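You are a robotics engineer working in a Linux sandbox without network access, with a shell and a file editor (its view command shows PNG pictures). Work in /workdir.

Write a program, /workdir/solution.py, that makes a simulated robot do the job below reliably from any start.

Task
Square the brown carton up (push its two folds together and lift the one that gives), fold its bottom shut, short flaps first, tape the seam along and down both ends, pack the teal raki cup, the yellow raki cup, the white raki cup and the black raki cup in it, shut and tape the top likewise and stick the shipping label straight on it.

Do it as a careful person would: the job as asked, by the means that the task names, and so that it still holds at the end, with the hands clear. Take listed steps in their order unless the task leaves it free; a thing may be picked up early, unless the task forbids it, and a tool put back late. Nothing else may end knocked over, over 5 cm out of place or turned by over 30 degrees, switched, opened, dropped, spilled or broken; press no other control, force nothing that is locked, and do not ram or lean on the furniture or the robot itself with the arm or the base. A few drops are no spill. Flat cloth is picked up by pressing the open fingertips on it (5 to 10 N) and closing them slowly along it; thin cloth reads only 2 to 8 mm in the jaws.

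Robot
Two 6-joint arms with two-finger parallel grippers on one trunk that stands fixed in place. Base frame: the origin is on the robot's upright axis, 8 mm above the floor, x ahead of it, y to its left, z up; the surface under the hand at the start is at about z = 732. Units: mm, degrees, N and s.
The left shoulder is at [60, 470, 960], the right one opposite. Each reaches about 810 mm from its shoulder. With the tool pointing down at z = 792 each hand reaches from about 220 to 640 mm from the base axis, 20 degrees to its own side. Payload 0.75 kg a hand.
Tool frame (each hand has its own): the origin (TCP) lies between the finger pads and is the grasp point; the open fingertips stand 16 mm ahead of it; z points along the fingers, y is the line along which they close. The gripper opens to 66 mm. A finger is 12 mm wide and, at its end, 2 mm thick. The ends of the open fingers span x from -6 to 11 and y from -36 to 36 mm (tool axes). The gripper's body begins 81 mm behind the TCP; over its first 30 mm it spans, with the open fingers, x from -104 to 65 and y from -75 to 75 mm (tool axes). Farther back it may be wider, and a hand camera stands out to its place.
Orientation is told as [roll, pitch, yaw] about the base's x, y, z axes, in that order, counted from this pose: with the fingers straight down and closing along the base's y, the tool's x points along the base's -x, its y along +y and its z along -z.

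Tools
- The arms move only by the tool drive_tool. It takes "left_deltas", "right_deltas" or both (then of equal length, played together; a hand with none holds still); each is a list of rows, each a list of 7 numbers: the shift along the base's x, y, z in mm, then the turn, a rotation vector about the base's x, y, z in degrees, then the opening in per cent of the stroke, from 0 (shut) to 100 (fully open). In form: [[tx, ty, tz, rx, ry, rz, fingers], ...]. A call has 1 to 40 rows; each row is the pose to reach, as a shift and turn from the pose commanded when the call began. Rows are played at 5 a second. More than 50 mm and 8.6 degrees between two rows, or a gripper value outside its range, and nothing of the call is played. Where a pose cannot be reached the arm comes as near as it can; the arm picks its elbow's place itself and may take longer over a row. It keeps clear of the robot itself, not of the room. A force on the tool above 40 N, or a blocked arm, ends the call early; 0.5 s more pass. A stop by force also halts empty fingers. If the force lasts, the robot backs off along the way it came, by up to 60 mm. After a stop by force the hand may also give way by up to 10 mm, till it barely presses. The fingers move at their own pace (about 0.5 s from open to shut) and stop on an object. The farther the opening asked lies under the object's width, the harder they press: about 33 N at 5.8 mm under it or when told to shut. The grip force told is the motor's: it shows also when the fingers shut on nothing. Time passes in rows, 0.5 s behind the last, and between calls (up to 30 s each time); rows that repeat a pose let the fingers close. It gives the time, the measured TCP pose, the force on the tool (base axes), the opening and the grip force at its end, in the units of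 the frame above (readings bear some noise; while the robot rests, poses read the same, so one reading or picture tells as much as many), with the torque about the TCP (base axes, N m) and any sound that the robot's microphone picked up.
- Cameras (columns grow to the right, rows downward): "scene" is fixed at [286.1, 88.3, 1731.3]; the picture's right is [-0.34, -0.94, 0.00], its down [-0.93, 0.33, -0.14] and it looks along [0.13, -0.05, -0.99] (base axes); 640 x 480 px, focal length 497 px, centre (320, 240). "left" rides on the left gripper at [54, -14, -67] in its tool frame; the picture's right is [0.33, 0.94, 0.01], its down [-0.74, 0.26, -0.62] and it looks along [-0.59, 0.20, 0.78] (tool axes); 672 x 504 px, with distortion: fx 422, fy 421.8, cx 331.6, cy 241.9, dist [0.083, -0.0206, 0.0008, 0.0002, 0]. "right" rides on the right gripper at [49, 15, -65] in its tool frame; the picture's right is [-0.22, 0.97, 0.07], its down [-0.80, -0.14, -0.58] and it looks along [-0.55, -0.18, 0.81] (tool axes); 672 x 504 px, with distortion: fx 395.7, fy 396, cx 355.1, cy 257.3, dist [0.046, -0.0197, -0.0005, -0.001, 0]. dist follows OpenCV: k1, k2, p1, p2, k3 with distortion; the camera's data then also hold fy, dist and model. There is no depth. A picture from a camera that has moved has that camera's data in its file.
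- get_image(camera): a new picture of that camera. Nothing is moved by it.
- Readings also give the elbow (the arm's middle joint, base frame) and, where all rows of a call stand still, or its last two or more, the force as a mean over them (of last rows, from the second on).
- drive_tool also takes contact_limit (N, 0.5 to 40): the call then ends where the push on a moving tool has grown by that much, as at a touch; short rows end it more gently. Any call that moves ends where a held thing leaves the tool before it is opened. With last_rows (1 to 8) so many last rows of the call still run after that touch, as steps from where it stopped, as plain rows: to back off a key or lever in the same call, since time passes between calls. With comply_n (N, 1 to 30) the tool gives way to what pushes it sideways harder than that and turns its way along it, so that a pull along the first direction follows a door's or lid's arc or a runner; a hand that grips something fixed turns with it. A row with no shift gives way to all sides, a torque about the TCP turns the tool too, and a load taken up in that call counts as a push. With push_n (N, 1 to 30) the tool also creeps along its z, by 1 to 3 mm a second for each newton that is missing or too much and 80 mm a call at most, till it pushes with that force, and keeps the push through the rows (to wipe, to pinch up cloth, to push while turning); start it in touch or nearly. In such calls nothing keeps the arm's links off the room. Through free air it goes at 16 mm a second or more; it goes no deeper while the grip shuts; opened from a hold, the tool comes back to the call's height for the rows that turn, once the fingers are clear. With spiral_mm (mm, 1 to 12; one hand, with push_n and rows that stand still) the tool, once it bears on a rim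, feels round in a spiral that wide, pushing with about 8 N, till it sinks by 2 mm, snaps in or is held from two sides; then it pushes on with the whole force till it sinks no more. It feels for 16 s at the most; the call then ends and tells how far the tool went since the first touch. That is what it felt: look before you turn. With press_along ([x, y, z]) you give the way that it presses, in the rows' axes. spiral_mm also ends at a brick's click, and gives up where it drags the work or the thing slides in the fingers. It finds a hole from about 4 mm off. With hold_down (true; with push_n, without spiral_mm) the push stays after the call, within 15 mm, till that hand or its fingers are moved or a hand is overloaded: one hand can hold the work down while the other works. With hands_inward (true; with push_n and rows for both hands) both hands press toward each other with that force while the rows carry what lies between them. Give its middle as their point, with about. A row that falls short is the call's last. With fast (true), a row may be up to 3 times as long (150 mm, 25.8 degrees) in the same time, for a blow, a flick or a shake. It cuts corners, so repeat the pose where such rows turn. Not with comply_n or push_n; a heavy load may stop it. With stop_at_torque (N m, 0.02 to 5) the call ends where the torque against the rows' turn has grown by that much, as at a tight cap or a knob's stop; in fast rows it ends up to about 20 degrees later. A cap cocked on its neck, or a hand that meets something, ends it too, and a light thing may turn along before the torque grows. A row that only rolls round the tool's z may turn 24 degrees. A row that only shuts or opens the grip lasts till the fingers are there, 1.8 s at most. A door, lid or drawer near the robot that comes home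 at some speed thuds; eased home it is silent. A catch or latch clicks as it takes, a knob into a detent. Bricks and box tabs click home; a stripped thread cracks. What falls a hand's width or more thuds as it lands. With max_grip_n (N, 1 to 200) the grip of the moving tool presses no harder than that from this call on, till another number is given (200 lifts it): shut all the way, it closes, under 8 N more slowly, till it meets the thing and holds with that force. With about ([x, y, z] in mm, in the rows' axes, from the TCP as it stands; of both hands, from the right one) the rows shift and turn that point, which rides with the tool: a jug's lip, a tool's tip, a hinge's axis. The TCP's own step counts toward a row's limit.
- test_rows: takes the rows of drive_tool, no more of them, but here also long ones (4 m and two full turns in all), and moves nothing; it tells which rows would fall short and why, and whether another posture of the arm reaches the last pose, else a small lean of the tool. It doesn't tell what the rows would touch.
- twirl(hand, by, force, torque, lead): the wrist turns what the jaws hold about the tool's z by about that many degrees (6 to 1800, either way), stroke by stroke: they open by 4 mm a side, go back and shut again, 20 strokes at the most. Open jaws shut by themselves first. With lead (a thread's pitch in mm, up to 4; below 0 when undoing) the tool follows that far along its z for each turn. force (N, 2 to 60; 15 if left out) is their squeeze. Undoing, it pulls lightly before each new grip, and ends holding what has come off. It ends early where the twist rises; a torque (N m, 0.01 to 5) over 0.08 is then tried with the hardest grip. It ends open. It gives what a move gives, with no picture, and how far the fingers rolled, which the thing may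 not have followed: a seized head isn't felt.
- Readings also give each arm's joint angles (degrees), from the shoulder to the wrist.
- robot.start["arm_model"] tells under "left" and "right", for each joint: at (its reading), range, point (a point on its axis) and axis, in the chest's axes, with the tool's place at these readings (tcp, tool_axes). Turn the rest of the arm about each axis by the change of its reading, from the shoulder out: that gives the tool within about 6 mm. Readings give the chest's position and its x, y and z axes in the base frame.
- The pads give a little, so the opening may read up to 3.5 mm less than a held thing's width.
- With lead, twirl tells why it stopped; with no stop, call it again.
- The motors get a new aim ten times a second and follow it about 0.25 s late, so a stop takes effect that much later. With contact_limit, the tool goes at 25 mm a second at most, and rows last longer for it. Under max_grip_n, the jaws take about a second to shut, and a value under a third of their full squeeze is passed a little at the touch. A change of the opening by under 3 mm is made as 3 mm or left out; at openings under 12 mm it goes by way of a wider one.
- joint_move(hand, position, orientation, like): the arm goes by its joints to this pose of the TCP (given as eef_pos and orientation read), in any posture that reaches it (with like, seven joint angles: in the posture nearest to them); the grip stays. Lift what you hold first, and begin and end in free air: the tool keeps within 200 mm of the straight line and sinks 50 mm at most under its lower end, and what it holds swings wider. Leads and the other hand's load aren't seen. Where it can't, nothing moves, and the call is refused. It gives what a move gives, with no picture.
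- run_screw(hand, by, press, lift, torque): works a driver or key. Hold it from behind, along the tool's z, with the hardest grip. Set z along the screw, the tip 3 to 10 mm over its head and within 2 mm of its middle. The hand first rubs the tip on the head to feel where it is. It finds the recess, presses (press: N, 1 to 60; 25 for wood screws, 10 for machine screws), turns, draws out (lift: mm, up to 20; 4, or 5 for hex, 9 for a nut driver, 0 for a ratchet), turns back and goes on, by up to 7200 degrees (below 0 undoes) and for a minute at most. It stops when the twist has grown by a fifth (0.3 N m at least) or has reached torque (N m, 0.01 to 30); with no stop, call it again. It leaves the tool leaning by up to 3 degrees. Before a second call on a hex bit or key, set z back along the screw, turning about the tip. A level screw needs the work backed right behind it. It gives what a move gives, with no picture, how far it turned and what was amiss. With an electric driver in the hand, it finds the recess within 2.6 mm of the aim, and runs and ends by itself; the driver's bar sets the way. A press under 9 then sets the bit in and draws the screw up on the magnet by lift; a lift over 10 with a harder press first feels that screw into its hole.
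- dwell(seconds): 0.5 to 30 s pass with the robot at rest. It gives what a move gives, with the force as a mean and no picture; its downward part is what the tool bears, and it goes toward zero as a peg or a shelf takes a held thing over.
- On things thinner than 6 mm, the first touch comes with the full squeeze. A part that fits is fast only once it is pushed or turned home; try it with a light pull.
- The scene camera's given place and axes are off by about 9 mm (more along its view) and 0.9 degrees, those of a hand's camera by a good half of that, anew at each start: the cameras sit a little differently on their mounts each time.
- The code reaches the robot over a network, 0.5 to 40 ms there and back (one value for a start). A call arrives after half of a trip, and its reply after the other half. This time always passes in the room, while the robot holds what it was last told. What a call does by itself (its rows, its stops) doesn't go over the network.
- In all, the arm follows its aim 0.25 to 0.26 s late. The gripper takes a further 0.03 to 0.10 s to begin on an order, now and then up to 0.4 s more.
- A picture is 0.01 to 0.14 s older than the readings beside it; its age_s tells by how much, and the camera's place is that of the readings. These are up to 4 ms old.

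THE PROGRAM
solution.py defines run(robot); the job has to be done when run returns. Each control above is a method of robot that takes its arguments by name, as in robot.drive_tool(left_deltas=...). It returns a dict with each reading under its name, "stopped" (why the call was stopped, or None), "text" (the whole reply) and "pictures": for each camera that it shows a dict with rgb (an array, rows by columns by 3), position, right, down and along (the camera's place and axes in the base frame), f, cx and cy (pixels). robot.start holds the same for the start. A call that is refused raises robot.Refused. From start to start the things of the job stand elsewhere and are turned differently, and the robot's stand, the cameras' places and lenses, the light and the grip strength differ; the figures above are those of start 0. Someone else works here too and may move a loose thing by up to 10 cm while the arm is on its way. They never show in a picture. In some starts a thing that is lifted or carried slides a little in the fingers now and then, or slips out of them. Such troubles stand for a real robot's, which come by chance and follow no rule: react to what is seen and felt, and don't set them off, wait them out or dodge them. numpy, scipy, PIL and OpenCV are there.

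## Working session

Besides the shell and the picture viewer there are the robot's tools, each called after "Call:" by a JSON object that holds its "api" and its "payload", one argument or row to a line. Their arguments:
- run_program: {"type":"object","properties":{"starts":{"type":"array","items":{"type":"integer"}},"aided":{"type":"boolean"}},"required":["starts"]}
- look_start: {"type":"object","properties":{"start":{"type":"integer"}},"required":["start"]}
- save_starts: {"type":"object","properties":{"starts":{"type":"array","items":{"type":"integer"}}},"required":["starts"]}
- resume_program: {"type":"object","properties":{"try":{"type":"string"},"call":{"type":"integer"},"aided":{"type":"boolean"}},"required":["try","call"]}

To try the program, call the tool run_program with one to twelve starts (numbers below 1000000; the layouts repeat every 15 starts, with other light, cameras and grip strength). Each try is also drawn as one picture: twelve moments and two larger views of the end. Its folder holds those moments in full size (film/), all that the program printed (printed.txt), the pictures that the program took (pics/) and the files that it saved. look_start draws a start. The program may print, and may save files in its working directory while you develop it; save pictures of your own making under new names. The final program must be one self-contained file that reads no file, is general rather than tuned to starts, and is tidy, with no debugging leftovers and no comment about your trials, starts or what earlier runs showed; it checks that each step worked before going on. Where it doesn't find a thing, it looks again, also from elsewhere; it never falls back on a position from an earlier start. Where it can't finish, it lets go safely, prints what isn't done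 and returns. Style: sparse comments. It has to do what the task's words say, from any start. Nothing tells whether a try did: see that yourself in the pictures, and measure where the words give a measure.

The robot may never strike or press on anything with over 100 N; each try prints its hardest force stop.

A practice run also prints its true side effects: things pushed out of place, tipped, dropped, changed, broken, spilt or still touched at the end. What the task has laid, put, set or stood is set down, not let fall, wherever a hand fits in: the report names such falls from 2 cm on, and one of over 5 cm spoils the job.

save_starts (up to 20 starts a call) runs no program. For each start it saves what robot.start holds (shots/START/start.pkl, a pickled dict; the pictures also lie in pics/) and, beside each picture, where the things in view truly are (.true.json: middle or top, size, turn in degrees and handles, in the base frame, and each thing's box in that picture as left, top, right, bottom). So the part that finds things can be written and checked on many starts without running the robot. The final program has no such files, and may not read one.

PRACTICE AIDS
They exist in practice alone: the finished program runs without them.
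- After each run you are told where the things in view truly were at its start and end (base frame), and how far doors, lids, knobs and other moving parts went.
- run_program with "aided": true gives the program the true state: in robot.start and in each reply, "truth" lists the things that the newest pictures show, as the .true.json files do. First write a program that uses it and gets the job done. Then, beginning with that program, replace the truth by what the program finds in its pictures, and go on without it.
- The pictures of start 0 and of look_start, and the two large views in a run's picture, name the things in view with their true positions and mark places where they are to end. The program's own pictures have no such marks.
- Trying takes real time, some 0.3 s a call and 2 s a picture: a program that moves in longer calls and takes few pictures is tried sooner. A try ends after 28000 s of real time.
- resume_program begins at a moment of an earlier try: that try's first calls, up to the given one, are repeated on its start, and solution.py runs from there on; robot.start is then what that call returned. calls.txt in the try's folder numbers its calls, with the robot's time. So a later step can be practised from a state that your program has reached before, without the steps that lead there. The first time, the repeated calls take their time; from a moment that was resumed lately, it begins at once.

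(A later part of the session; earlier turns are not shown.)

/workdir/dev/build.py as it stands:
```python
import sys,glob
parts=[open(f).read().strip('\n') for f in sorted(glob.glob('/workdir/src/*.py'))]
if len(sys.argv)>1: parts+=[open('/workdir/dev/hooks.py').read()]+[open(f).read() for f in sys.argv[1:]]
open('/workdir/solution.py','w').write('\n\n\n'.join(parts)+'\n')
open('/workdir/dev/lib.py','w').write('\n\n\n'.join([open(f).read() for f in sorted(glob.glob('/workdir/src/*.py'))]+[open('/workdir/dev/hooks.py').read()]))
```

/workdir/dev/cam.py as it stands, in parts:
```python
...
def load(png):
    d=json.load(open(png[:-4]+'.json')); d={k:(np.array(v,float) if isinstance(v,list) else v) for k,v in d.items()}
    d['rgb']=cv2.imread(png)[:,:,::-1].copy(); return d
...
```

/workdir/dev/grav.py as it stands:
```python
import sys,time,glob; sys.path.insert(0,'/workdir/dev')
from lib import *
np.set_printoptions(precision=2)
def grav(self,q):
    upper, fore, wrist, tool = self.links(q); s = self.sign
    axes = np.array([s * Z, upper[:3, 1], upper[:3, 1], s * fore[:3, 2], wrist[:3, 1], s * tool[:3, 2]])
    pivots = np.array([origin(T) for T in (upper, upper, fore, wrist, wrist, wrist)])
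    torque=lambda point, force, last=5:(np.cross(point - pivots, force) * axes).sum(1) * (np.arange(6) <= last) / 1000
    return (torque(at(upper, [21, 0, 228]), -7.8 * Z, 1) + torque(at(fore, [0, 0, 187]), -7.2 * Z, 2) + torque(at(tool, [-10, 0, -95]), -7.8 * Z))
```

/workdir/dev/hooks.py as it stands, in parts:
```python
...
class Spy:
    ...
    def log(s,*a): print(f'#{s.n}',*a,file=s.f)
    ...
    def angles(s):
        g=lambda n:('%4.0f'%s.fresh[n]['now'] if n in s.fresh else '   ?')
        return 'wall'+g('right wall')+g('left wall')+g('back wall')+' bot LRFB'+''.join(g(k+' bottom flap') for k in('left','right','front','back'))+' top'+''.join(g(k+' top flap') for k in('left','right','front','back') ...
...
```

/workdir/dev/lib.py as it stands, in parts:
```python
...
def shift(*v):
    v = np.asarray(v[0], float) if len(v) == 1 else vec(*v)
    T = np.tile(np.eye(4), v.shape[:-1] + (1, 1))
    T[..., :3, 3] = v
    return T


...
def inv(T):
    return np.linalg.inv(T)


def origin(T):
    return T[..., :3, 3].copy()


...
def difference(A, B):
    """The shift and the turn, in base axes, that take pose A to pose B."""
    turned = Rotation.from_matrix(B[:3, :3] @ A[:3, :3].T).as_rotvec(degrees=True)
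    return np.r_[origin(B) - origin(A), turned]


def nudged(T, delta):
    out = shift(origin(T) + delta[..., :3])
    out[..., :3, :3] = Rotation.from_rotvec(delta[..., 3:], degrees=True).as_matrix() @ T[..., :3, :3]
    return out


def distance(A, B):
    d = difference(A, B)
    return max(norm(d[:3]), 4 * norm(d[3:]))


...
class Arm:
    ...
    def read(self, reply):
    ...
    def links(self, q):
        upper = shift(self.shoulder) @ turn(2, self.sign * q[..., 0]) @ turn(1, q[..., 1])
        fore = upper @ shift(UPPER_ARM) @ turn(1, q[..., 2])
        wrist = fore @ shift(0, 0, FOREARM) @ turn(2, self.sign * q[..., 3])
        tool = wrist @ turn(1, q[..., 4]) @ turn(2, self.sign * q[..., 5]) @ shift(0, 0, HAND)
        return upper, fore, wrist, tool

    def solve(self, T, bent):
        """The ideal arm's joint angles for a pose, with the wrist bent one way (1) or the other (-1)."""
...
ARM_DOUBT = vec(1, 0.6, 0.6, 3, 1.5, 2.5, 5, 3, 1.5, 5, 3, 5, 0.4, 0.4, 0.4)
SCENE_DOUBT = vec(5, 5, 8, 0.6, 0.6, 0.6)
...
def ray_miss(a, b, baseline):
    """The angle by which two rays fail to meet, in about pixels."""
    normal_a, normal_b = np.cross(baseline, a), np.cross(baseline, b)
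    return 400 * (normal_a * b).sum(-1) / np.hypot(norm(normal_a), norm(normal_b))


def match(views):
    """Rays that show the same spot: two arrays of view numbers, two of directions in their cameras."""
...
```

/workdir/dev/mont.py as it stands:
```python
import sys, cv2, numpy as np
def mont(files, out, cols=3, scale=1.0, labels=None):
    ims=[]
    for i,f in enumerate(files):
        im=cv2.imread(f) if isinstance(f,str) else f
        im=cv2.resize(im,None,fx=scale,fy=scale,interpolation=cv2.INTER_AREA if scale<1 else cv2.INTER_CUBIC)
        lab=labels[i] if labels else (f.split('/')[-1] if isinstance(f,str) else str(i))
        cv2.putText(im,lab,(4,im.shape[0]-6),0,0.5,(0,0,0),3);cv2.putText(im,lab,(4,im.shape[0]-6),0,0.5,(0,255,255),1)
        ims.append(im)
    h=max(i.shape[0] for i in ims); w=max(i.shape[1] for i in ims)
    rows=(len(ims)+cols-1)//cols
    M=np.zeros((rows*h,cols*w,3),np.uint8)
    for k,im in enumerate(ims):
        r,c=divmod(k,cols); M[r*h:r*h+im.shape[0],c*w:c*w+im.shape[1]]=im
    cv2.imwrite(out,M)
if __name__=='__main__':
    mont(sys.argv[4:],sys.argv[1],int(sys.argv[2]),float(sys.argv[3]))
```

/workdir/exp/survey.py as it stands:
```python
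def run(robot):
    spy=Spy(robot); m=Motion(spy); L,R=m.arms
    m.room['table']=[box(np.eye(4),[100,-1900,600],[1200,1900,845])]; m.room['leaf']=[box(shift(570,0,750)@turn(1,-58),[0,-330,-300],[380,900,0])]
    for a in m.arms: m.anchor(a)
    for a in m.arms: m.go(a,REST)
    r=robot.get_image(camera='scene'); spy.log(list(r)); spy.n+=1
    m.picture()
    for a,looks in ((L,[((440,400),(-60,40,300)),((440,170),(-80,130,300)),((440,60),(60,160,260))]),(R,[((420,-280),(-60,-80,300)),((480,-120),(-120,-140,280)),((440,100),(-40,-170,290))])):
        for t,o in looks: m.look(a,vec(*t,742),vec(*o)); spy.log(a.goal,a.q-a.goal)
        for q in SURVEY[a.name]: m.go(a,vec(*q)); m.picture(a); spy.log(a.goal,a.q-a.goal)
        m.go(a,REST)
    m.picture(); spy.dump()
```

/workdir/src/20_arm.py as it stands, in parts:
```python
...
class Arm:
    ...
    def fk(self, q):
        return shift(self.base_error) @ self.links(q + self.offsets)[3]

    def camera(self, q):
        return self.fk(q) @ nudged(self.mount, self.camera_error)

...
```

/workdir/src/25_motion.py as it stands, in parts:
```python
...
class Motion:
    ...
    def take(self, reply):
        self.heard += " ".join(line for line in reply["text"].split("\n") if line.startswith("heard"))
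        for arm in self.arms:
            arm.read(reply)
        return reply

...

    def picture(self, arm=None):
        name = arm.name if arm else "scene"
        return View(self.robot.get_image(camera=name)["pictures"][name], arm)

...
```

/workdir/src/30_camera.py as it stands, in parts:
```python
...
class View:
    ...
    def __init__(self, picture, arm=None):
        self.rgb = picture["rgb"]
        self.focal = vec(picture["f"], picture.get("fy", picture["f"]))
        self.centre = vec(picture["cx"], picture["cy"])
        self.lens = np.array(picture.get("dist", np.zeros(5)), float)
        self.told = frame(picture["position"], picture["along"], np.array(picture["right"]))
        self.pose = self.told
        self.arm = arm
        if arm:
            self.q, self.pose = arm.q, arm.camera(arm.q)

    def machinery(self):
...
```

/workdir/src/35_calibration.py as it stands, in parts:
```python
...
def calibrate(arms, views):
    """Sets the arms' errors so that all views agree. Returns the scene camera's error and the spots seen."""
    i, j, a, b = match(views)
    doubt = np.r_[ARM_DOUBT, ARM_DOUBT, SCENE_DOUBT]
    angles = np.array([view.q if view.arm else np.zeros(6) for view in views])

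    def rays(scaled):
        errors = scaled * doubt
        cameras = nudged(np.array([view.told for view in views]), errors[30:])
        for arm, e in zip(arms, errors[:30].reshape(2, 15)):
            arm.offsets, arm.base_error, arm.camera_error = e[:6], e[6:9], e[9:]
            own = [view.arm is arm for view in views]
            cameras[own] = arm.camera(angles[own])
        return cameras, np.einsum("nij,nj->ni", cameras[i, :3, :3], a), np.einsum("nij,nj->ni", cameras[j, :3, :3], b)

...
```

Call:
{"api": "resume_program", "payload": {
  "try": "060_start7",
  "call": 29,
  "aided": true
}}

```text
start 7: the program ran to its end; ended at 75 s after 8 calls; force stops 0; side effects: none; picture: runs/062_start7/film.png
truly, at the start (base frame, mm): brown carton middle [472.0, 71.0, 751.0], turned -90.0 degrees; teal raki cup middle [374.0, -305.0, 774.0], turned -58.0 degrees; brown carton inside top [432.0, 71.0, 823.0], turned -90.0 degrees; yellow raki cup middle [446.0, -394.0, 774.0], turned 70.0 degrees; white raki cup middle [393.0, -216.0, 774.0], turned 126.0 degrees; black raki cup middle [278.0, -176.0, 774.0], turned 14.0 degrees; shipping label middle [570.0, -307.0, 825.0], turned -116.0 degrees; brown carton left bottom flap middle [394.0, 96.0, 758.0], turned to 0.0 degrees (shut 90.0, open 0.0); brown carton front bottom flap middle [390.0, 70.0, 751.0], turned to 0.0 degrees (shut 90.0, open 0.0); brown carton back bottom flap middle [391.0, -69.0, 760.0], turned to 0.0 degrees (shut 90.0, open 0.0); brown carton left wall middle [472.0, 96.0, 758.0], turned to 2.0 degrees (shut 90.0, open 0.0); brown carton back wall middle [473.0, -69.0, 760.0], turned to 178.0 degrees (shut 90.0, open 0.0); label feeder middle [594.0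, -319.0, 787.0], turned -116.0 degrees; brown carton right wall middle [473.0, -94.0, 754.0], turned to 2.0 degrees (shut 90.0, open 0.0); brown carton left top flap middle [549.0, 97.0, 758.0], turned to 0.0 degrees (shut 90.0, open 0.0); brown carton front top flap middle [553.0, 71.0, 751.0], turned to 0.0 degrees (shut 90.0, open 0.0)
truly, at the end (base frame, mm): teal raki cup middle [374.0, -305.0, 774.0], turned -58.0 degrees; brown carton inside top [432.0, 71.0, 823.0], turned -90.0 degrees; yellow raki cup middle [446.0, -394.0, 774.0], turned 70.0 degrees; white raki cup middle [393.0, -216.0, 774.0], turned 126.0 degrees; black raki cup middle [278.0, -176.0, 774.0], turned 14.0 degrees; shipping label middle [570.0, -307.0, 825.0], turned -116.0 degrees; brown carton left top flap middle [549.0, 97.0, 758.0], turned to 0.0 degrees (shut 90.0, open 0.0); brown carton front top flap middle [553.0, 71.0, 751.0], turned to 0.0 degrees (shut 90.0, open 0.0); leaflet middle [780.0, 43.0, 882.0], turned -90.0 degrees; brown carton left wall middle [472.0, 96.0, 758.0], turned to 2.0 degrees (shut 90.0, open 0.0); red tape gun middle [500.0, 289.0, 779.0], turned 14.0 degrees; brown carton back top flap middle [554.0, -68.0, 760.0], turned to 0.0 degrees (shut 90.0, open 0.0); brown carton left bottom flap middle [394.0, 96.0, 758.0], turned to 0.0 degrees (shut 90.0, open 0.0); brown carton front bottom flap middle [390.0, 70.0, 751.0], turned to 0.0 degrees (shut 90.0, open 0.0); brown carton back wall middle [473.0, -69.0, 760.0], turned to 178.0 degrees (shut 90.0, open 0.0); brown carton back bottom flap middle [391.0, -69.0, 760.0], turned to 0.0 degrees (shut 90.0, open 0.0)
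truly, parts that move: brown carton left bottom flap turns from 90 (shut) to 0 (open) degrees: 0 at the start, 0 to 0 on the way, 0 at the end; brown carton front bottom flap turns from 90 (shut) to 0 (open) degrees: 0 at the start, 0 to 0 on the way, 0 at the end; brown carton back bottom flap turns from 90 (shut) to 0 (open) degrees: 0 at the start, 0 to 0 on the way, 0 at the end; brown carton left wall turns from 90 (shut) to 0 (open) degrees: 2 at the start, 2 to 2 on the way, 2 at the end; brown carton back wall turns from 90 (shut) to 0 (open) degrees: 178 at the start, 178 to 178 on the way, 178 at the end; brown carton right wall turns from 90 (shut) to 0 (open) degrees: 2 at the start, 2 to 2 on the way, 2 at the end; brown carton left top flap turns from 90 (shut) to 0 (open) degrees: 0 at the start, 0 to 0 on the way, 0 at the end; brown carton front top flap turns from 90 (shut) to 0 (open) degrees: 0 at the start, 0 to 0 on the way, 0 at the end
```

```bash
cd /workdir && cat runs/062_start7/out.txt; python3 - <<'EOF'
import cv2,glob,json,numpy as np
fs=sorted(glob.glob('runs/062_start7/my/*.png'))
ims=[cv2.imread(f,0) for f in fs]
p=cv2.goodFeaturesToTrack(ims[0][:330],200,.02,8)
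for f,im in zip(fs,ims):
    q,st,_=cv2.calcOpticalFlowPyrLK(ims[0],im,p,None); d=json.load(open(f[:-4]+'.json'))
    print(f,np.median((q-p)[st[:,0]>0],0),d['age_s'],d['position'],np.round(d['along'],4))
EOF
```

```text
#30 [ 41.24  56.1   26.39 -30.15  80.05  77.99]
#32 [ 41.1   56.21  25.72 -30.    80.24  78.  ]
#34 [ 41.1   56.21  25.72 -30.    80.24  78.  ]
#36 [ 41.1   56.21  25.72 -30.    80.24  78.  ]
runs/062_start7/my/030_l.png [[0. 0.]] 0.126 [537.3, 75.7, 982.3] [ 0.6864  0.6501 -0.3261]
runs/062_start7/my/032_l.png [[ 4.7207336 -7.7163696]] 0.116 [538.3, 75.9, 984.3] [ 0.6859  0.6499 -0.3273]
runs/062_start7/my/034_l.png [[ 4.723114 -7.755722]] 0.13 [538.3, 75.9, 984.3] [ 0.6859  0.6499 -0.3273]
runs/062_start7/my/036_l.png [[ 4.6754456 -7.7746296]] 0.135 [538.3, 75.9, 984.3] [ 0.6859  0.6499 -0.3273]
```

```bash
cd /workdir && head -3 runs/060_start7/out.txt; python3 - <<'EOF'
import re
p='src/25_motion.py'; s=open(p).read()
s=s.replace('''    def picture(self, arm=None):
        name = arm.name if arm else "scene"
''','''    def settle(self, arm):
        for _ in range(4):
            before = arm.told
            self.take(self.robot.dwell(seconds=0.5))
            if distance(before, arm.told) < 0.6:
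                return

    def picture(self, arm=None):
        name = arm.name if arm else "scene"
        if arm:
            self.settle(arm)
''')
open(p,'w').write(s)
p='exp/survey.py'; s=open(p).read()
s=s.replace("    r=robot.get_image(camera='scene'); spy.log(list(r)); spy.n+=1\n","")
open(p,'w').write(s)
EOF
python3 dev/build.py exp/survey.py; cat dev/layouts.py dev/truths.py; ls view | head -50
```

```text
#4 ['stopped', 'text', 'taken', 'truth', 'pictures']
#8 [-17.7  -2.7 123.9  47.9  62.5  37.9] [ 0.1  0.  -0.2 -0.1  0.1 -0.2]
#10 [  6.5   3.1 121.7  62.5  61.9  20.9] [ 0.  -0.1 -0.  -0.3 -0.1  0.5]
import sys; sys.path.insert(0,'/workdir/dev')
from cam import *; from mont import mont
ims=[]
for s in range(15):
    c=load(f'/workdir/shots/{s}/pics/000_scene.png'); T=json.load(open(f'/workdir/shots/{s}/pics/000_scene.true.json'))['things']
    z=[t for t in T if t['name']=='brown carton'][0]['foot_top_z'][0] if any(t['name']=='brown carton' for t in T) else 740
    ims.append(ortho(c,z,x=(150,900),y=(-550,650),res=3.)[:,:,::-1].copy())
mont(ims,'/workdir/view/b.png',4,1.0,[str(s) for s in range(15)])
import json,glob,numpy as np,pickle
def truth(s):
    T={}
    for f in sorted(glob.glob(f'/workdir/shots/{s}/pics/*.true.json')):
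        for t in json.load(open(f))['things']: T[t['name']]=t
    return T
if __name__=='__main__':
  for s in (0,15,4,19,7,22,37,1012):
    T=truth(s)
    f=lambda n:('(%d,%d)%d'%(*T[n]['centre'][:2],T[n]['yaw']) if n in T else '?')
    c=T.get('brown carton') or T['brown carton back wall']; a=np.radians(T['brown carton inside']['yaw'] if 'brown carton inside' in T else c.get('yaw',-90)); mid=np.array(c['centre'][:2])+(70 if 'brown carton' in T else -70)*np.array([np.cos(a),np.sin(a)])
    st=pickle.load(open(f'shots/{s}/start.pkl','rb')); p=st['pictures']['scene']
    print(s,'flat(%d,%d)%d'%(*mid,np.degrees(a)),'gun',f('red tape gun'),'label',f('shipping label'),'leaf',f('leaflet'),'cups',' '.join('(%d,%d)'%tuple(T[k+' raki cup']['centre'][:2]) if k+' raki cup' in T else '?' for k in('teal','yellow','white','black')),'cam',np.round(p['position']),round(p['f']),[(n,T[n].get('centre')) for n in T if not any(w in n for w in('carton','cup','label','gun','leaflet'))])
a.png
b.png
```

Call:
{"api": "run_program", "payload": {
  "starts": [7,3,14],
  "aided": true
}}

```text
start 7: the program ran to its end; ended at 196 s after 96 calls; force stops 0; side effects: none; picture: runs/063_start7/film.png
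truly, at the start (base frame, mm): brown carton middle [472.0, 71.0, 751.0], turned -90.0 degrees; teal raki cup middle [374.0, -305.0, 774.0], turned -58.0 degrees; brown carton inside top [432.0, 71.0, 823.0], turned -90.0 degrees; yellow raki cup middle [446.0, -394.0, 774.0], turned 70.0 degrees; white raki cup middle [393.0, -216.0, 774.0], turned 126.0 degrees; black raki cup middle [278.0, -176.0, 774.0], turned 14.0 degrees; shipping label middle [570.0, -307.0, 825.0], turned -116.0 degrees; brown carton left bottom flap middle [394.0, 96.0, 758.0], turned to 0.0 degrees (shut 90.0, open 0.0); brown carton front bottom flap middle [390.0, 70.0, 751.0], turned to 0.0 degrees (shut 90.0, open 0.0); brown carton back bottom flap middle [391.0, -69.0, 760.0], turned to 0.0 degrees (shut 90.0, open 0.0); brown carton left wall middle [472.0, 96.0, 758.0], turned to 2.0 degrees (shut 90.0, open 0.0); brown carton back wall middle [473.0, -69.0, 760.0], turned to 178.0 degrees (shut 90.0, open 0.0); label feeder middle [594.0, -319.0, 787.0], turned -116.0 degrees; brown carton right wall middle [473.0, -94.0, 754.0], turned to 2.0 degrees (shut 90.0, open 0.0); brown carton left top flap middle [549.0, 97.0, 758.0], turned to 0.0 degrees (shut 90.0, open 0.0); brown carton front top flap middle [553.0, 71.0, 751.0], turned to 0.0 degrees (shut 90.0, open 0.0)
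truly, at the end (base frame, mm): teal raki cup middle [374.0, -305.0, 774.0], turned -58.0 degrees; brown carton inside top [432.0, 71.0, 823.0], turned -90.0 degrees; yellow raki cup middle [446.0, -394.0, 774.0], turned 70.0 degrees; white raki cup middle [393.0, -216.0, 774.0], turned 126.0 degrees; black raki cup middle [278.0, -176.0, 774.0], turned 14.0 degrees; shipping label middle [570.0, -307.0, 825.0], turned -116.0 degrees; clay rosette middle [357.0, 537.0, 778.0], turned -92.0 degrees; clay leaf middle [432.0, 534.0, 778.0], turned -92.0 degrees; slate slab middle [434.0, 576.0, 762.0], turned -92.0 degrees; loop handle middle [507.0, 530.0, 788.0], turned -2.0 degrees; blue t-shirt middle [442.0, -719.0, 776.0], its own corners (two of the hem, then the upper outer ends) [[386.0, -739.0, 755.0], [414.0, -694.0, 751.0], [450.0, -753.0, 751.0], [447.0, -573.0, 757.0]], the middle of its top edge [483.0, -683.0, 751.0], 20% lying open; red tape gun middle [500.0, 289.0, 779.0], turned 14.0 degrees; label feeder middle [594.0, -319.0, 787.0], turned -116.0 degrees
truly, parts that move: brown carton left bottom flap turns from 90 (shut) to 0 (open) degrees: 0 at the start, 0 to 0 on the way, 0 at the end; brown carton front bottom flap turns from 90 (shut) to 0 (open) degrees: 0 at the start, 0 to 0 on the way, 0 at the end; brown carton back bottom flap turns from 90 (shut) to 0 (open) degrees: 0 at the start, 0 to 0 on the way, 0 at the end; brown carton left wall turns from 90 (shut) to 0 (open) degrees: 2 at the start, 2 to 2 on the way, 2 at the end; brown carton back wall turns from 90 (shut) to 0 (open) degrees: 178 at the start, 178 to 178 on the way, 178 at the end; brown carton right wall turns from 90 (shut) to 0 (open) degrees: 2 at the start,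 2 to 2 on the way, 2 at the end; brown carton left top flap turns from 90 (shut) to 0 (open) degrees: 0 at the start, 0 to 0 on the way, 0 at the end; brown carton front top flap turns from 90 (shut) to 0 (open) degrees: 0 at the start, 0 to 0 on the way, 0 at the end

start 3: the program ran to its end; ended at 198 s after 98 calls; force stops 0; side effects: none; picture: runs/063_start3/film.png
truly, at the start (base frame, mm): teal raki cup middle [430.0, -141.0, 765.0], turned 25.0 degrees; brown carton inside top [432.0, 160.0, 813.0], turned -95.0 degrees; yellow raki cup middle [452.0, -264.0, 765.0], turned 112.0 degrees; white raki cup middle [488.0, -180.0, 765.0], turned 62.0 degrees; black raki cup middle [478.0, -359.0, 765.0], turned 111.0 degrees; shipping label middle [593.0, -312.0, 815.0], turned -50.0 degrees; brown carton back bottom flap middle [377.0, 25.0, 750.0], turned to 0.0 degrees (shut 90.0, open 0.0); brown carton right bottom flap middle [379.0, -1.0, 744.0], turned to -0.0 degrees (shut 90.0, open 0.0); brown carton front bottom flap middle [390.0, 164.0, 741.0], turned to -0.0 degrees (shut 90.0, open 0.0); brown carton left bottom flap middle [397.0, 189.0, 748.0], turned to 0.0 degrees (shut 90.0, open 0.0); brown carton back wall middle [458.0, 17.0, 750.0], turned to 178.0 degrees (shut 90.0, open 0.0); brown carton right wall middle [456.0, -8.0, 744.0], turned to 2.0 degrees (shut 90.0, open 0.0); brown carton left wall middle [474.0, 181.0, 748.0], turned to 2.0 degrees (shut 90.0, open 0.0); label feeder middle [613.0, -295.0, 777.0], turned -50.0 degrees; brown carton back top flap middle [539.0, 9.0, 750.0], turned to 0.0 degrees (shut 90.0, open 0.0); brown carton right top flap middle [533.0, -15.0, 744.0], turned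 to -0.0 degrees (shut 90.0, open 0.0)
truly, at the end (base frame, mm): brown carton middle [471.0, 156.0, 741.0], turned -95.0 degrees; teal raki cup middle [430.0, -141.0, 765.0], turned 25.0 degrees; brown carton inside top [432.0, 160.0, 813.0], turned -95.0 degrees; yellow raki cup middle [452.0, -264.0, 765.0], turned 112.0 degrees; white raki cup middle [488.0, -180.0, 765.0], turned 62.0 degrees; black raki cup middle [478.0, -359.0, 765.0], turned 111.0 degrees; shipping label middle [593.0, -312.0, 815.0], turned -50.0 degrees; slate slab middle [395.0, 629.0, 752.0], turned -83.0 degrees; red tape gun middle [476.0, 387.0, 769.0], turned 6.0 degrees; blue t-shirt middle [614.0, -647.0, 766.0], its own corners (two of the hem, then the upper outer ends) [[562.0, -676.0, 745.0], [582.0, -627.0, 741.0], [627.0, -679.0, 741.0], [595.0, -502.0, 747.0]], the middle of its top edge [649.0, -605.0, 741.0], 20% lying open
truly, parts that move: brown carton back bottom flap turns from 90 (shut) to 0 (open) degrees: 0 at the start, 0 to 0 on the way, 0 at the end; brown carton right bottom flap turns from 90 (shut) to 0 (open) degrees: -0 at the start, -0 to -0 on the way, -0 at the end; brown carton front bottom flap turns from 90 (shut) to 0 (open) degrees: -0 at the start, -0 to -0 on the way, -0 at the end; brown carton left bottom flap turns from 90 (shut) to 0 (open) degrees: 0 at the start, 0 to 0 on the way, 0 at the end; brown carton back wall turns from 90 (shut) to 0 (open) degrees: 178 at the start, 178 to 178 on the way, 178 at the end; brown carton right wall turns from 90 (shut) to 0 (open) degrees: 2 at the start, 2 to 2 on the way, 2 at the end; brown carton left wall turns from 90 (shut) to 0 (open) degrees: 2 at the start, 2 to 2 on the way, 2 at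 the end; brown carton back top flap turns from 90 (shut) to 0 (open) degrees: 0 at the start, 0 to 0 on the way, 0 at the end

start 14: the program ran to its end; ended at 198 s after 99 calls; force stops 0; side effects: none; picture: runs/063_start14/film.png
truly, at the start (base frame, mm): teal raki cup middle [333.0, -138.0, 768.0], turned -117.0 degrees; brown carton inside top [418.0, 145.0, 817.0], turned -109.0 degrees; yellow raki cup middle [431.0, -168.0, 768.0], turned -6.0 degrees; white raki cup middle [345.0, -245.0, 768.0], turned 53.0 degrees; black raki cup middle [589.0, -82.0, 768.0], turned -60.0 degrees; shipping label middle [579.0, -266.0, 818.0], turned -86.0 degrees; brown carton back bottom flap middle [333.0, 26.0, 754.0], turned to 0.0 degrees (shut 90.0, open 0.0); brown carton right wall middle [402.0, -24.0, 747.0], turned to 2.0 degrees (shut 90.0, open 0.0); brown carton right top flap middle [475.0, -49.0, 747.0], turned to -0.0 degrees (shut 90.0, open 0.0); brown carton back wall middle [410.0, 0.0, 754.0], turned to 178.0 degrees (shut 90.0, open 0.0); brown carton front bottom flap middle [378.0, 159.0, 745.0], turned to 0.0 degrees (shut 90.0, open 0.0); brown carton left bottom flap middle [390.0, 181.0, 751.0], turned to 0.0 degrees (shut 90.0, open 0.0); brown carton back top flap middle [487.0, -26.0, 754.0], turned to 0.0 degrees (shut 90.0, open 0.0); label feeder middle [604.0, -264.0, 781.0], turned -86.0 degrees; brown carton left wall middle [463.0, 156.0, 751.0], turned to 2.0 degrees (shut 90.0, open 0.0); brown carton front top flap middle [532.0, 106.0, 745.0], turned to 0.0 degrees (shut 90.0, open 0.0)
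truly, at the end (base frame, mm): teal raki cup middle [333.0, -138.0, 768.0], turned -117.0 degrees; brown carton inside top [418.0, 145.0, 817.0], turned -109.0 degrees; yellow raki cup middle [431.0, -168.0, 768.0], turned -6.0 degrees; white raki cup middle [345.0, -245.0, 768.0], turned 53.0 degrees; black raki cup middle [589.0, -82.0, 768.0], turned -60.0 degrees; shipping label middle [579.0, -266.0, 818.0], turned -86.0 degrees; red tape gun middle [466.0, 414.0, 772.0], turned -7.0 degrees; blue t-shirt middle [495.0, -630.0, 770.0], its own corners (two of the hem, then the upper outer ends) [[439.0, -650.0, 749.0], [467.0, -605.0, 745.0], [503.0, -664.0, 744.0], [500.0, -484.0, 750.0]], the middle of its top edge [536.0, -594.0, 745.0], 20% lying open; slate slab middle [488.0, 665.0, 755.0], turned -93.0 degrees
truly, parts that move: brown carton back bottom flap turns from 90 (shut) to 0 (open) degrees: 0 at the start, 0 to 0 on the way, 0 at the end; brown carton right wall turns from 90 (shut) to 0 (open) degrees: 2 at the start, 2 to 2 on the way, 2 at the end; brown carton right top flap turns from 90 (shut) to 0 (open) degrees: -0 at the start, -0 to -0 on the way, -0 at the end; brown carton back wall turns from 90 (shut) to 0 (open) degrees: 178 at the start, 178 to 178 on the way, 178 at the end; brown carton front bottom flap turns from 90 (shut) to 0 (open) degrees: 0 at the start, 0 to 0 on the way, 0 at the end; brown carton left bottom flap turns from 90 (shut) to 0 (open) degrees: 0 at the start, 0 to 0 on the way, 0 at the end; brown carton back top flap turns from 90 (shut) to 0 (open) degrees: 0 at the start, 0 to 0 on the way, 0 at the end; brown carton left wall turns from 90 (shut) to 0 (open) degrees: 2 at the start, 2 to 2 on the way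, 2 at the end
```

```bash
cd /workdir && sed -i 's/sorted(glob.glob(d+.\/my\/\*.png.))\]\[1:\]/sorted(glob.glob(d+"\/my\/*.png"))]/' dev/tcal.py && grep -n "V=" dev/tcal.py && python3 dev/tcal.py runs/063_start7 runs/063_start3 runs/063_start14
```

```text
5:    V=[loadview(f,arms) for f in sorted(glob.glob(d+"/my/*.png"))]
7 matches 6704 [ 237    0    0    0  460  431  154  438  611  892  579  279  636   23  114   26 1120  881  379  907  652 1122 1214 1280  681  292] 5.0
 t 6.9 scene [-1.5 -3.9  2.1 -1.1  0.2 -0. ] 4146
 median miss 0.25 0.9
  [ 0.6 -0.2  0.4 -3.4  1.3  1.   0.5 -1.3  0.8 -3.7  0.4  8.2  0.3 -0.  -0. ]
  [ 1.1  0.1  0.2 -3.4  1.4  0.9  6.  -2.3 -0.1 -3.7  0.3  7.9  0.2 -0.  -0.1]
  tcp diff [-3.2  4.4  2.5] [0.7 0.5 0.3]
  [ 1.5 -0.2  0.1 -3.2 -0.7 -5.   1.   3.6 -1.   0.4 -0.9 -5.6  0.2 -0.1 -0. ]
  [ 1.1 -0.1  0.2 -3.3 -0.7 -4.6 -1.4  1.8 -0.7  1.5 -1.3 -5.4  0.1 -0.2 -0.4]
  tcp diff [-0.6  4.7  0.5] [0.5 0.4 0.1]
3 matches 10013 [ 829    0   40    0  760  533  355 1110  890 1562  833  406 1053   26  291   12 1241 1113  484 1372  790 1534 1632 1574  797  789] 5.2
 t 8.7 scene [-4.3  2.3 -0.6  0.1  0.4  0.3] 6749
 median miss 0.24 0.91
  [ 0.3 -0.6  0.8 -1.8  1.8  1.8  8.1 -3.1  0.3  5.2 -0.9  2.1 -0.4 -0.8 -0. ]
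  [ 0.5 -0.2  0.5 -1.8  1.8  1.8  8.1 -2.  -0.1  5.2  0.3  0.7 -0.1 -0.6  0.1]
  tcp diff [0.1 0.2 2.4] [0.4 0.2 0.4]
  [ 1.8  0.3 -0.5 -4.7 -0.6 -1.  -1.   1.6 -0.2  3.3 -2.6  6.3 -0.4 -0.6  0. ]
  [ 1.5  0.3 -0.6 -4.7 -0.5 -0.8 -4.7  3.1 -1.8  3.6 -2.7  6.6 -0.4 -0.7 -0.2]
  tcp diff [1.7 0.2 1.7] [0.3 0.3 0.1]
14 matches 12961 [1036    0  106    0  927 1221  573 1365 1126 1590 1137 1077 1274  128  522   62 1451 2005  674 1704  921 1363 1823 1806  937 1094] 5.7
 t 10.0 scene [ 7.6 10.1  4.1  0.2  0.4 -0. ] 9707
 median miss 0.19 0.95
  [-0.1  0.5 -0.5  0.5 -0.4 -2.7 -3.2 -0.6 -1.5  6.9  1.9  1.  -0.1 -0.7  0. ]
  [-0.2  0.3 -0.4  0.4 -0.5 -2.8 -3.6  0.   0.   6.9  1.9  1.3 -0.2 -0.7  0.1]
  tcp diff [-0.2 -1.8 -2.7] [0.3 0.2 0.2]
  [-0.7  0.5 -0.3  1.6  0.2  0.6 -1.6 -1.1  1.2 -6.1  0.8  2.6 -0.2 -0.2 -0. ]
  [-0.5  0.1 -0.2  1.6  0.3  0.6 -0.2 -1.3  0.2 -5.5  1.1  4.2 -0.1 -0.4 -0.1]
  tcp diff [-0.8 -0.8 -2.3] [0.2 0.2 0.4]/workdir/dev/lib.py:587: RuntimeWarning: invalid value encountered in divide
  return 400 * (normal_a * b).sum(-1) / np.hypot(norm(normal_a), norm(normal_b))
```

```bash
cd /workdir && cat > /tmp/t3.py <<'EOF'
exec(open('/workdir/dev/grav.py').read())
for s in (7,3,14):
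    arms,V,P,e=pickle.load(open(f'dev/ck/cal{s}.pkl','rb')); V=V[:-1]; i,j,a,b=match(V); A=list(arms.values())
    own=[[k for k,v in enumerate(V) if v.arm is x] for x in A]; Q=[np.array([V[k].q for k in o]) for o in own]; told=np.array([v.told for v in V])
    M=[inv(x.links(q)[3])@told[o] for x,q,o in zip(A,Q,own)]; G=[np.array([grav(x,q) for q in qq]) for x,qq in zip(A,Q)]
    print(s,'mount scatter',[np.array([difference(x.mount,mm) for mm in m_]).mean(0) for x,m_ in zip(A,M)],np.array([difference(A[0].mount,mm) for mm in M[0]]).std(0))
    for mode in ('const','perview','sag','play'):
        D=np.r_[ARM_DOUBT,ARM_DOUBT,SCENE_DOUBT,np.full(12,.3)]
        def miss(x):
            z=x*D; C=nudged(told,z[30:36])
            for k in (0,1):
                e=z[15*k:15*k+15]; ex=z[36+6*k:42+6*k]; dq=ex*G[k] if mode=='sag' else ex*np.tanh(G[k]/.05) if mode=='play' else 0
                C[own[k]]=shift(e[6:9])@A[k].links(Q[k]+e[:6]+dq)[3]@nudged(A[k].mount if mode=='const' else M[k],e[9:15])
            return ray_miss(np.einsum('nij,nj->ni',C[i,:3,:3],a),np.einsum('nij,nj->ni',C[j,:3,:3],b),origin(C)[j]-origin(C)[i])
        x=np.r_[np.concatenate([np.r_[y.offsets,y.base_error,y.camera_error] for y in A]),e,np.zeros(12)]/D
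        for sp in [2]*2+[1]*3+[.7]*5:
            r=miss(x); J=np.array([(miss(x+1e-3*k)-r)/1e-3 for k in np.eye(len(x))]).T; w=1/(1+(r/sp)**2)**2*1; pw=np.ones(len(x))
            x=x-np.linalg.solve(J.T@(J*w[:,None])+np.diag(pw),J.T@(w*r)+pw*x)
        r=np.abs(miss(x)); z=x*D; print(' ',mode,'med %.3f'%np.median(r),(r<1).mean().round(3),z[36:] if mode in('sag','play') else z[[1,2,4,6,8,9,10,11]])
EOF
python3 /tmp/t3.py
```

```text
7 mount scatter [array([ 0.14,  0.13, -0.09,  0.07, -0.06,  0.01]), array([-0.36, -0.03,  0.28,  0.03, -0.04,  0.02])] [0.14 0.14 0.11 0.04 0.05 0.03]
  const med 0.246 0.894 [-0.27  0.4   1.34  0.94  0.86 -3.68  0.08  8.14]
  perview med 0.233 0.894 [-0.31  0.47  1.35  0.96  0.62 -3.65  0.12  8.86]
  sag med 0.228 0.896 [ 0.   -0.01  0.02  0.09 -0.07 -0.13  0.   -0.01  0.03  0.1   0.08  0.04]
  play med 0.233 0.895 [ 0.   -0.03  0.09  0.   -0.   -0.01  0.   -0.03  0.04  0.03  0.02  0.01]
3 mount scatter [array([ 0.  , -0.08,  0.09, -0.07, -0.  , -0.08]), array([ 0.14, -0.03, -0.17, -0.05, -0.05, -0.07])] [0.15 0.16 0.11 0.06 0.08 0.04]
  const med 0.240 0.9 [-0.63  0.84  1.76  6.65  0.18  4.99 -0.98  1.96]
  perview med 0.230 0.902 [-0.63  0.81  1.75  6.93 -0.51  5.61 -0.57  1.99]
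  sag med 0.221 0.904 [ 0.   -0.    0.03  0.19 -0.09 -0.01  0.    0.01 -0.01  0.11  0.09  0.08]
  play med 0.223 0.902 [ 0.   -0.18  0.15 -0.01 -0.07 -0.    0.    0.08 -0.1   0.04  0.03  0.02]
14 mount scatter [array([-0.16, -0.4 ,  0.13,  0.02,  0.04, -0.05]), array([-0.17, -0.16, -0.16, -0.01, -0.  , -0.03])] [0.1  0.17 0.19 0.04 0.04 0.03]
  const med 0.200 0.95 [ 0.48 -0.47 -0.44 -3.06 -1.37  6.91  1.91  0.99]
  perview med 0.172 0.952 [ 0.56 -0.45 -0.45 -2.78 -0.12  7.23  1.69  0.79]
  sag med 0.169 0.953 [ 0.    0.    0.02  0.02 -0.04  0.18  0.    0.    0.01 -0.01 -0.01  0.26]
  play med 0.170 0.952 [ 0.    0.07 -0.09  0.01  0.    0.01  0.    0.08 -0.06 -0.02 -0.01  0.02]
```

```bash
cd /workdir && python3 - <<'EOF'
p='src/20_arm.py'; s=open(p).read()
s=s.replace('''    def camera(self, q):
        return self.fk(q) @ nudged(self.mount, self.camera_error)''','''    def camera(self, q, mount):
        return self.fk(q) @ nudged(mount, self.camera_error)''')
open(p,'w').write(s)
p='src/30_camera.py'; s=open(p).read()
s=s.replace('''            self.q, self.pose = arm.q, arm.camera(arm.q)
''','''            self.q, self.mount = arm.q, inv(arm.links(arm.q)[3]) @ self.told
            self.pose = arm.camera(self.q, self.mount)
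''')
open(p,'w').write(s)
p='src/35_calibration.py'; s=open(p).read()
s=s.replace('''    angles = np.array([view.q if view.arm else np.zeros(6) for view in views])
''','')
s=s.replace('''            own = [view.arm is arm for view in views]
            cameras[own] = arm.camera(angles[own])
''','''            own = [k for k, view in enumerate(views) if view.arm is arm]
            cameras[own] = arm.camera(np.array([views[k].q for k in own]), np.array([views[k].mount for k in own]))
''')
open(p,'w').write(s)
EOF
python3 dev/build.py exp/survey.py; ls runs/063_start14/my/*.png | tr '\n' ' '; F=($(ls runs/063_start14/my/*.png)); python3 dev/mont.py view/a.png 3 0.8 ${F[0]} ${F[1]} ${F[2]} ${F[3]} ${F[13]} ${F[14]} ${F[15]} ${F[5]} ${F[20]}
```

```text
runs/063_start14/my/005_s.png runs/063_start14/my/009_l.png runs/063_start14/my/012_l.png runs/063_start14/my/016_l.png runs/063_start14/my/019_l.png runs/063_start14/my/022_l.png runs/063_start14/my/026_l.png runs/063_start14/my/030_l.png runs/063_start14/my/034_l.png runs/063_start14/my/038_l.png runs/063_start14/my/041_l.png runs/063_start14/my/044_l.png runs/063_start14/my/048_l.png runs/063_start14/my/053_r.png runs/063_start14/my/057_r.png runs/063_start14/my/061_r.png runs/063_start14/my/065_r.png runs/063_start14/my/069_r.png runs/063_start14/my/073_r.png runs/063_start14/my/077_r.png runs/063_start14/my/080_r.png runs/063_start14/my/084_r.png runs/063_start14/my/088_r.png runs/063_start14/my/092_r.png runs/063_start14/my/096_r.png runs/063_start14/my/099_s.png 
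```

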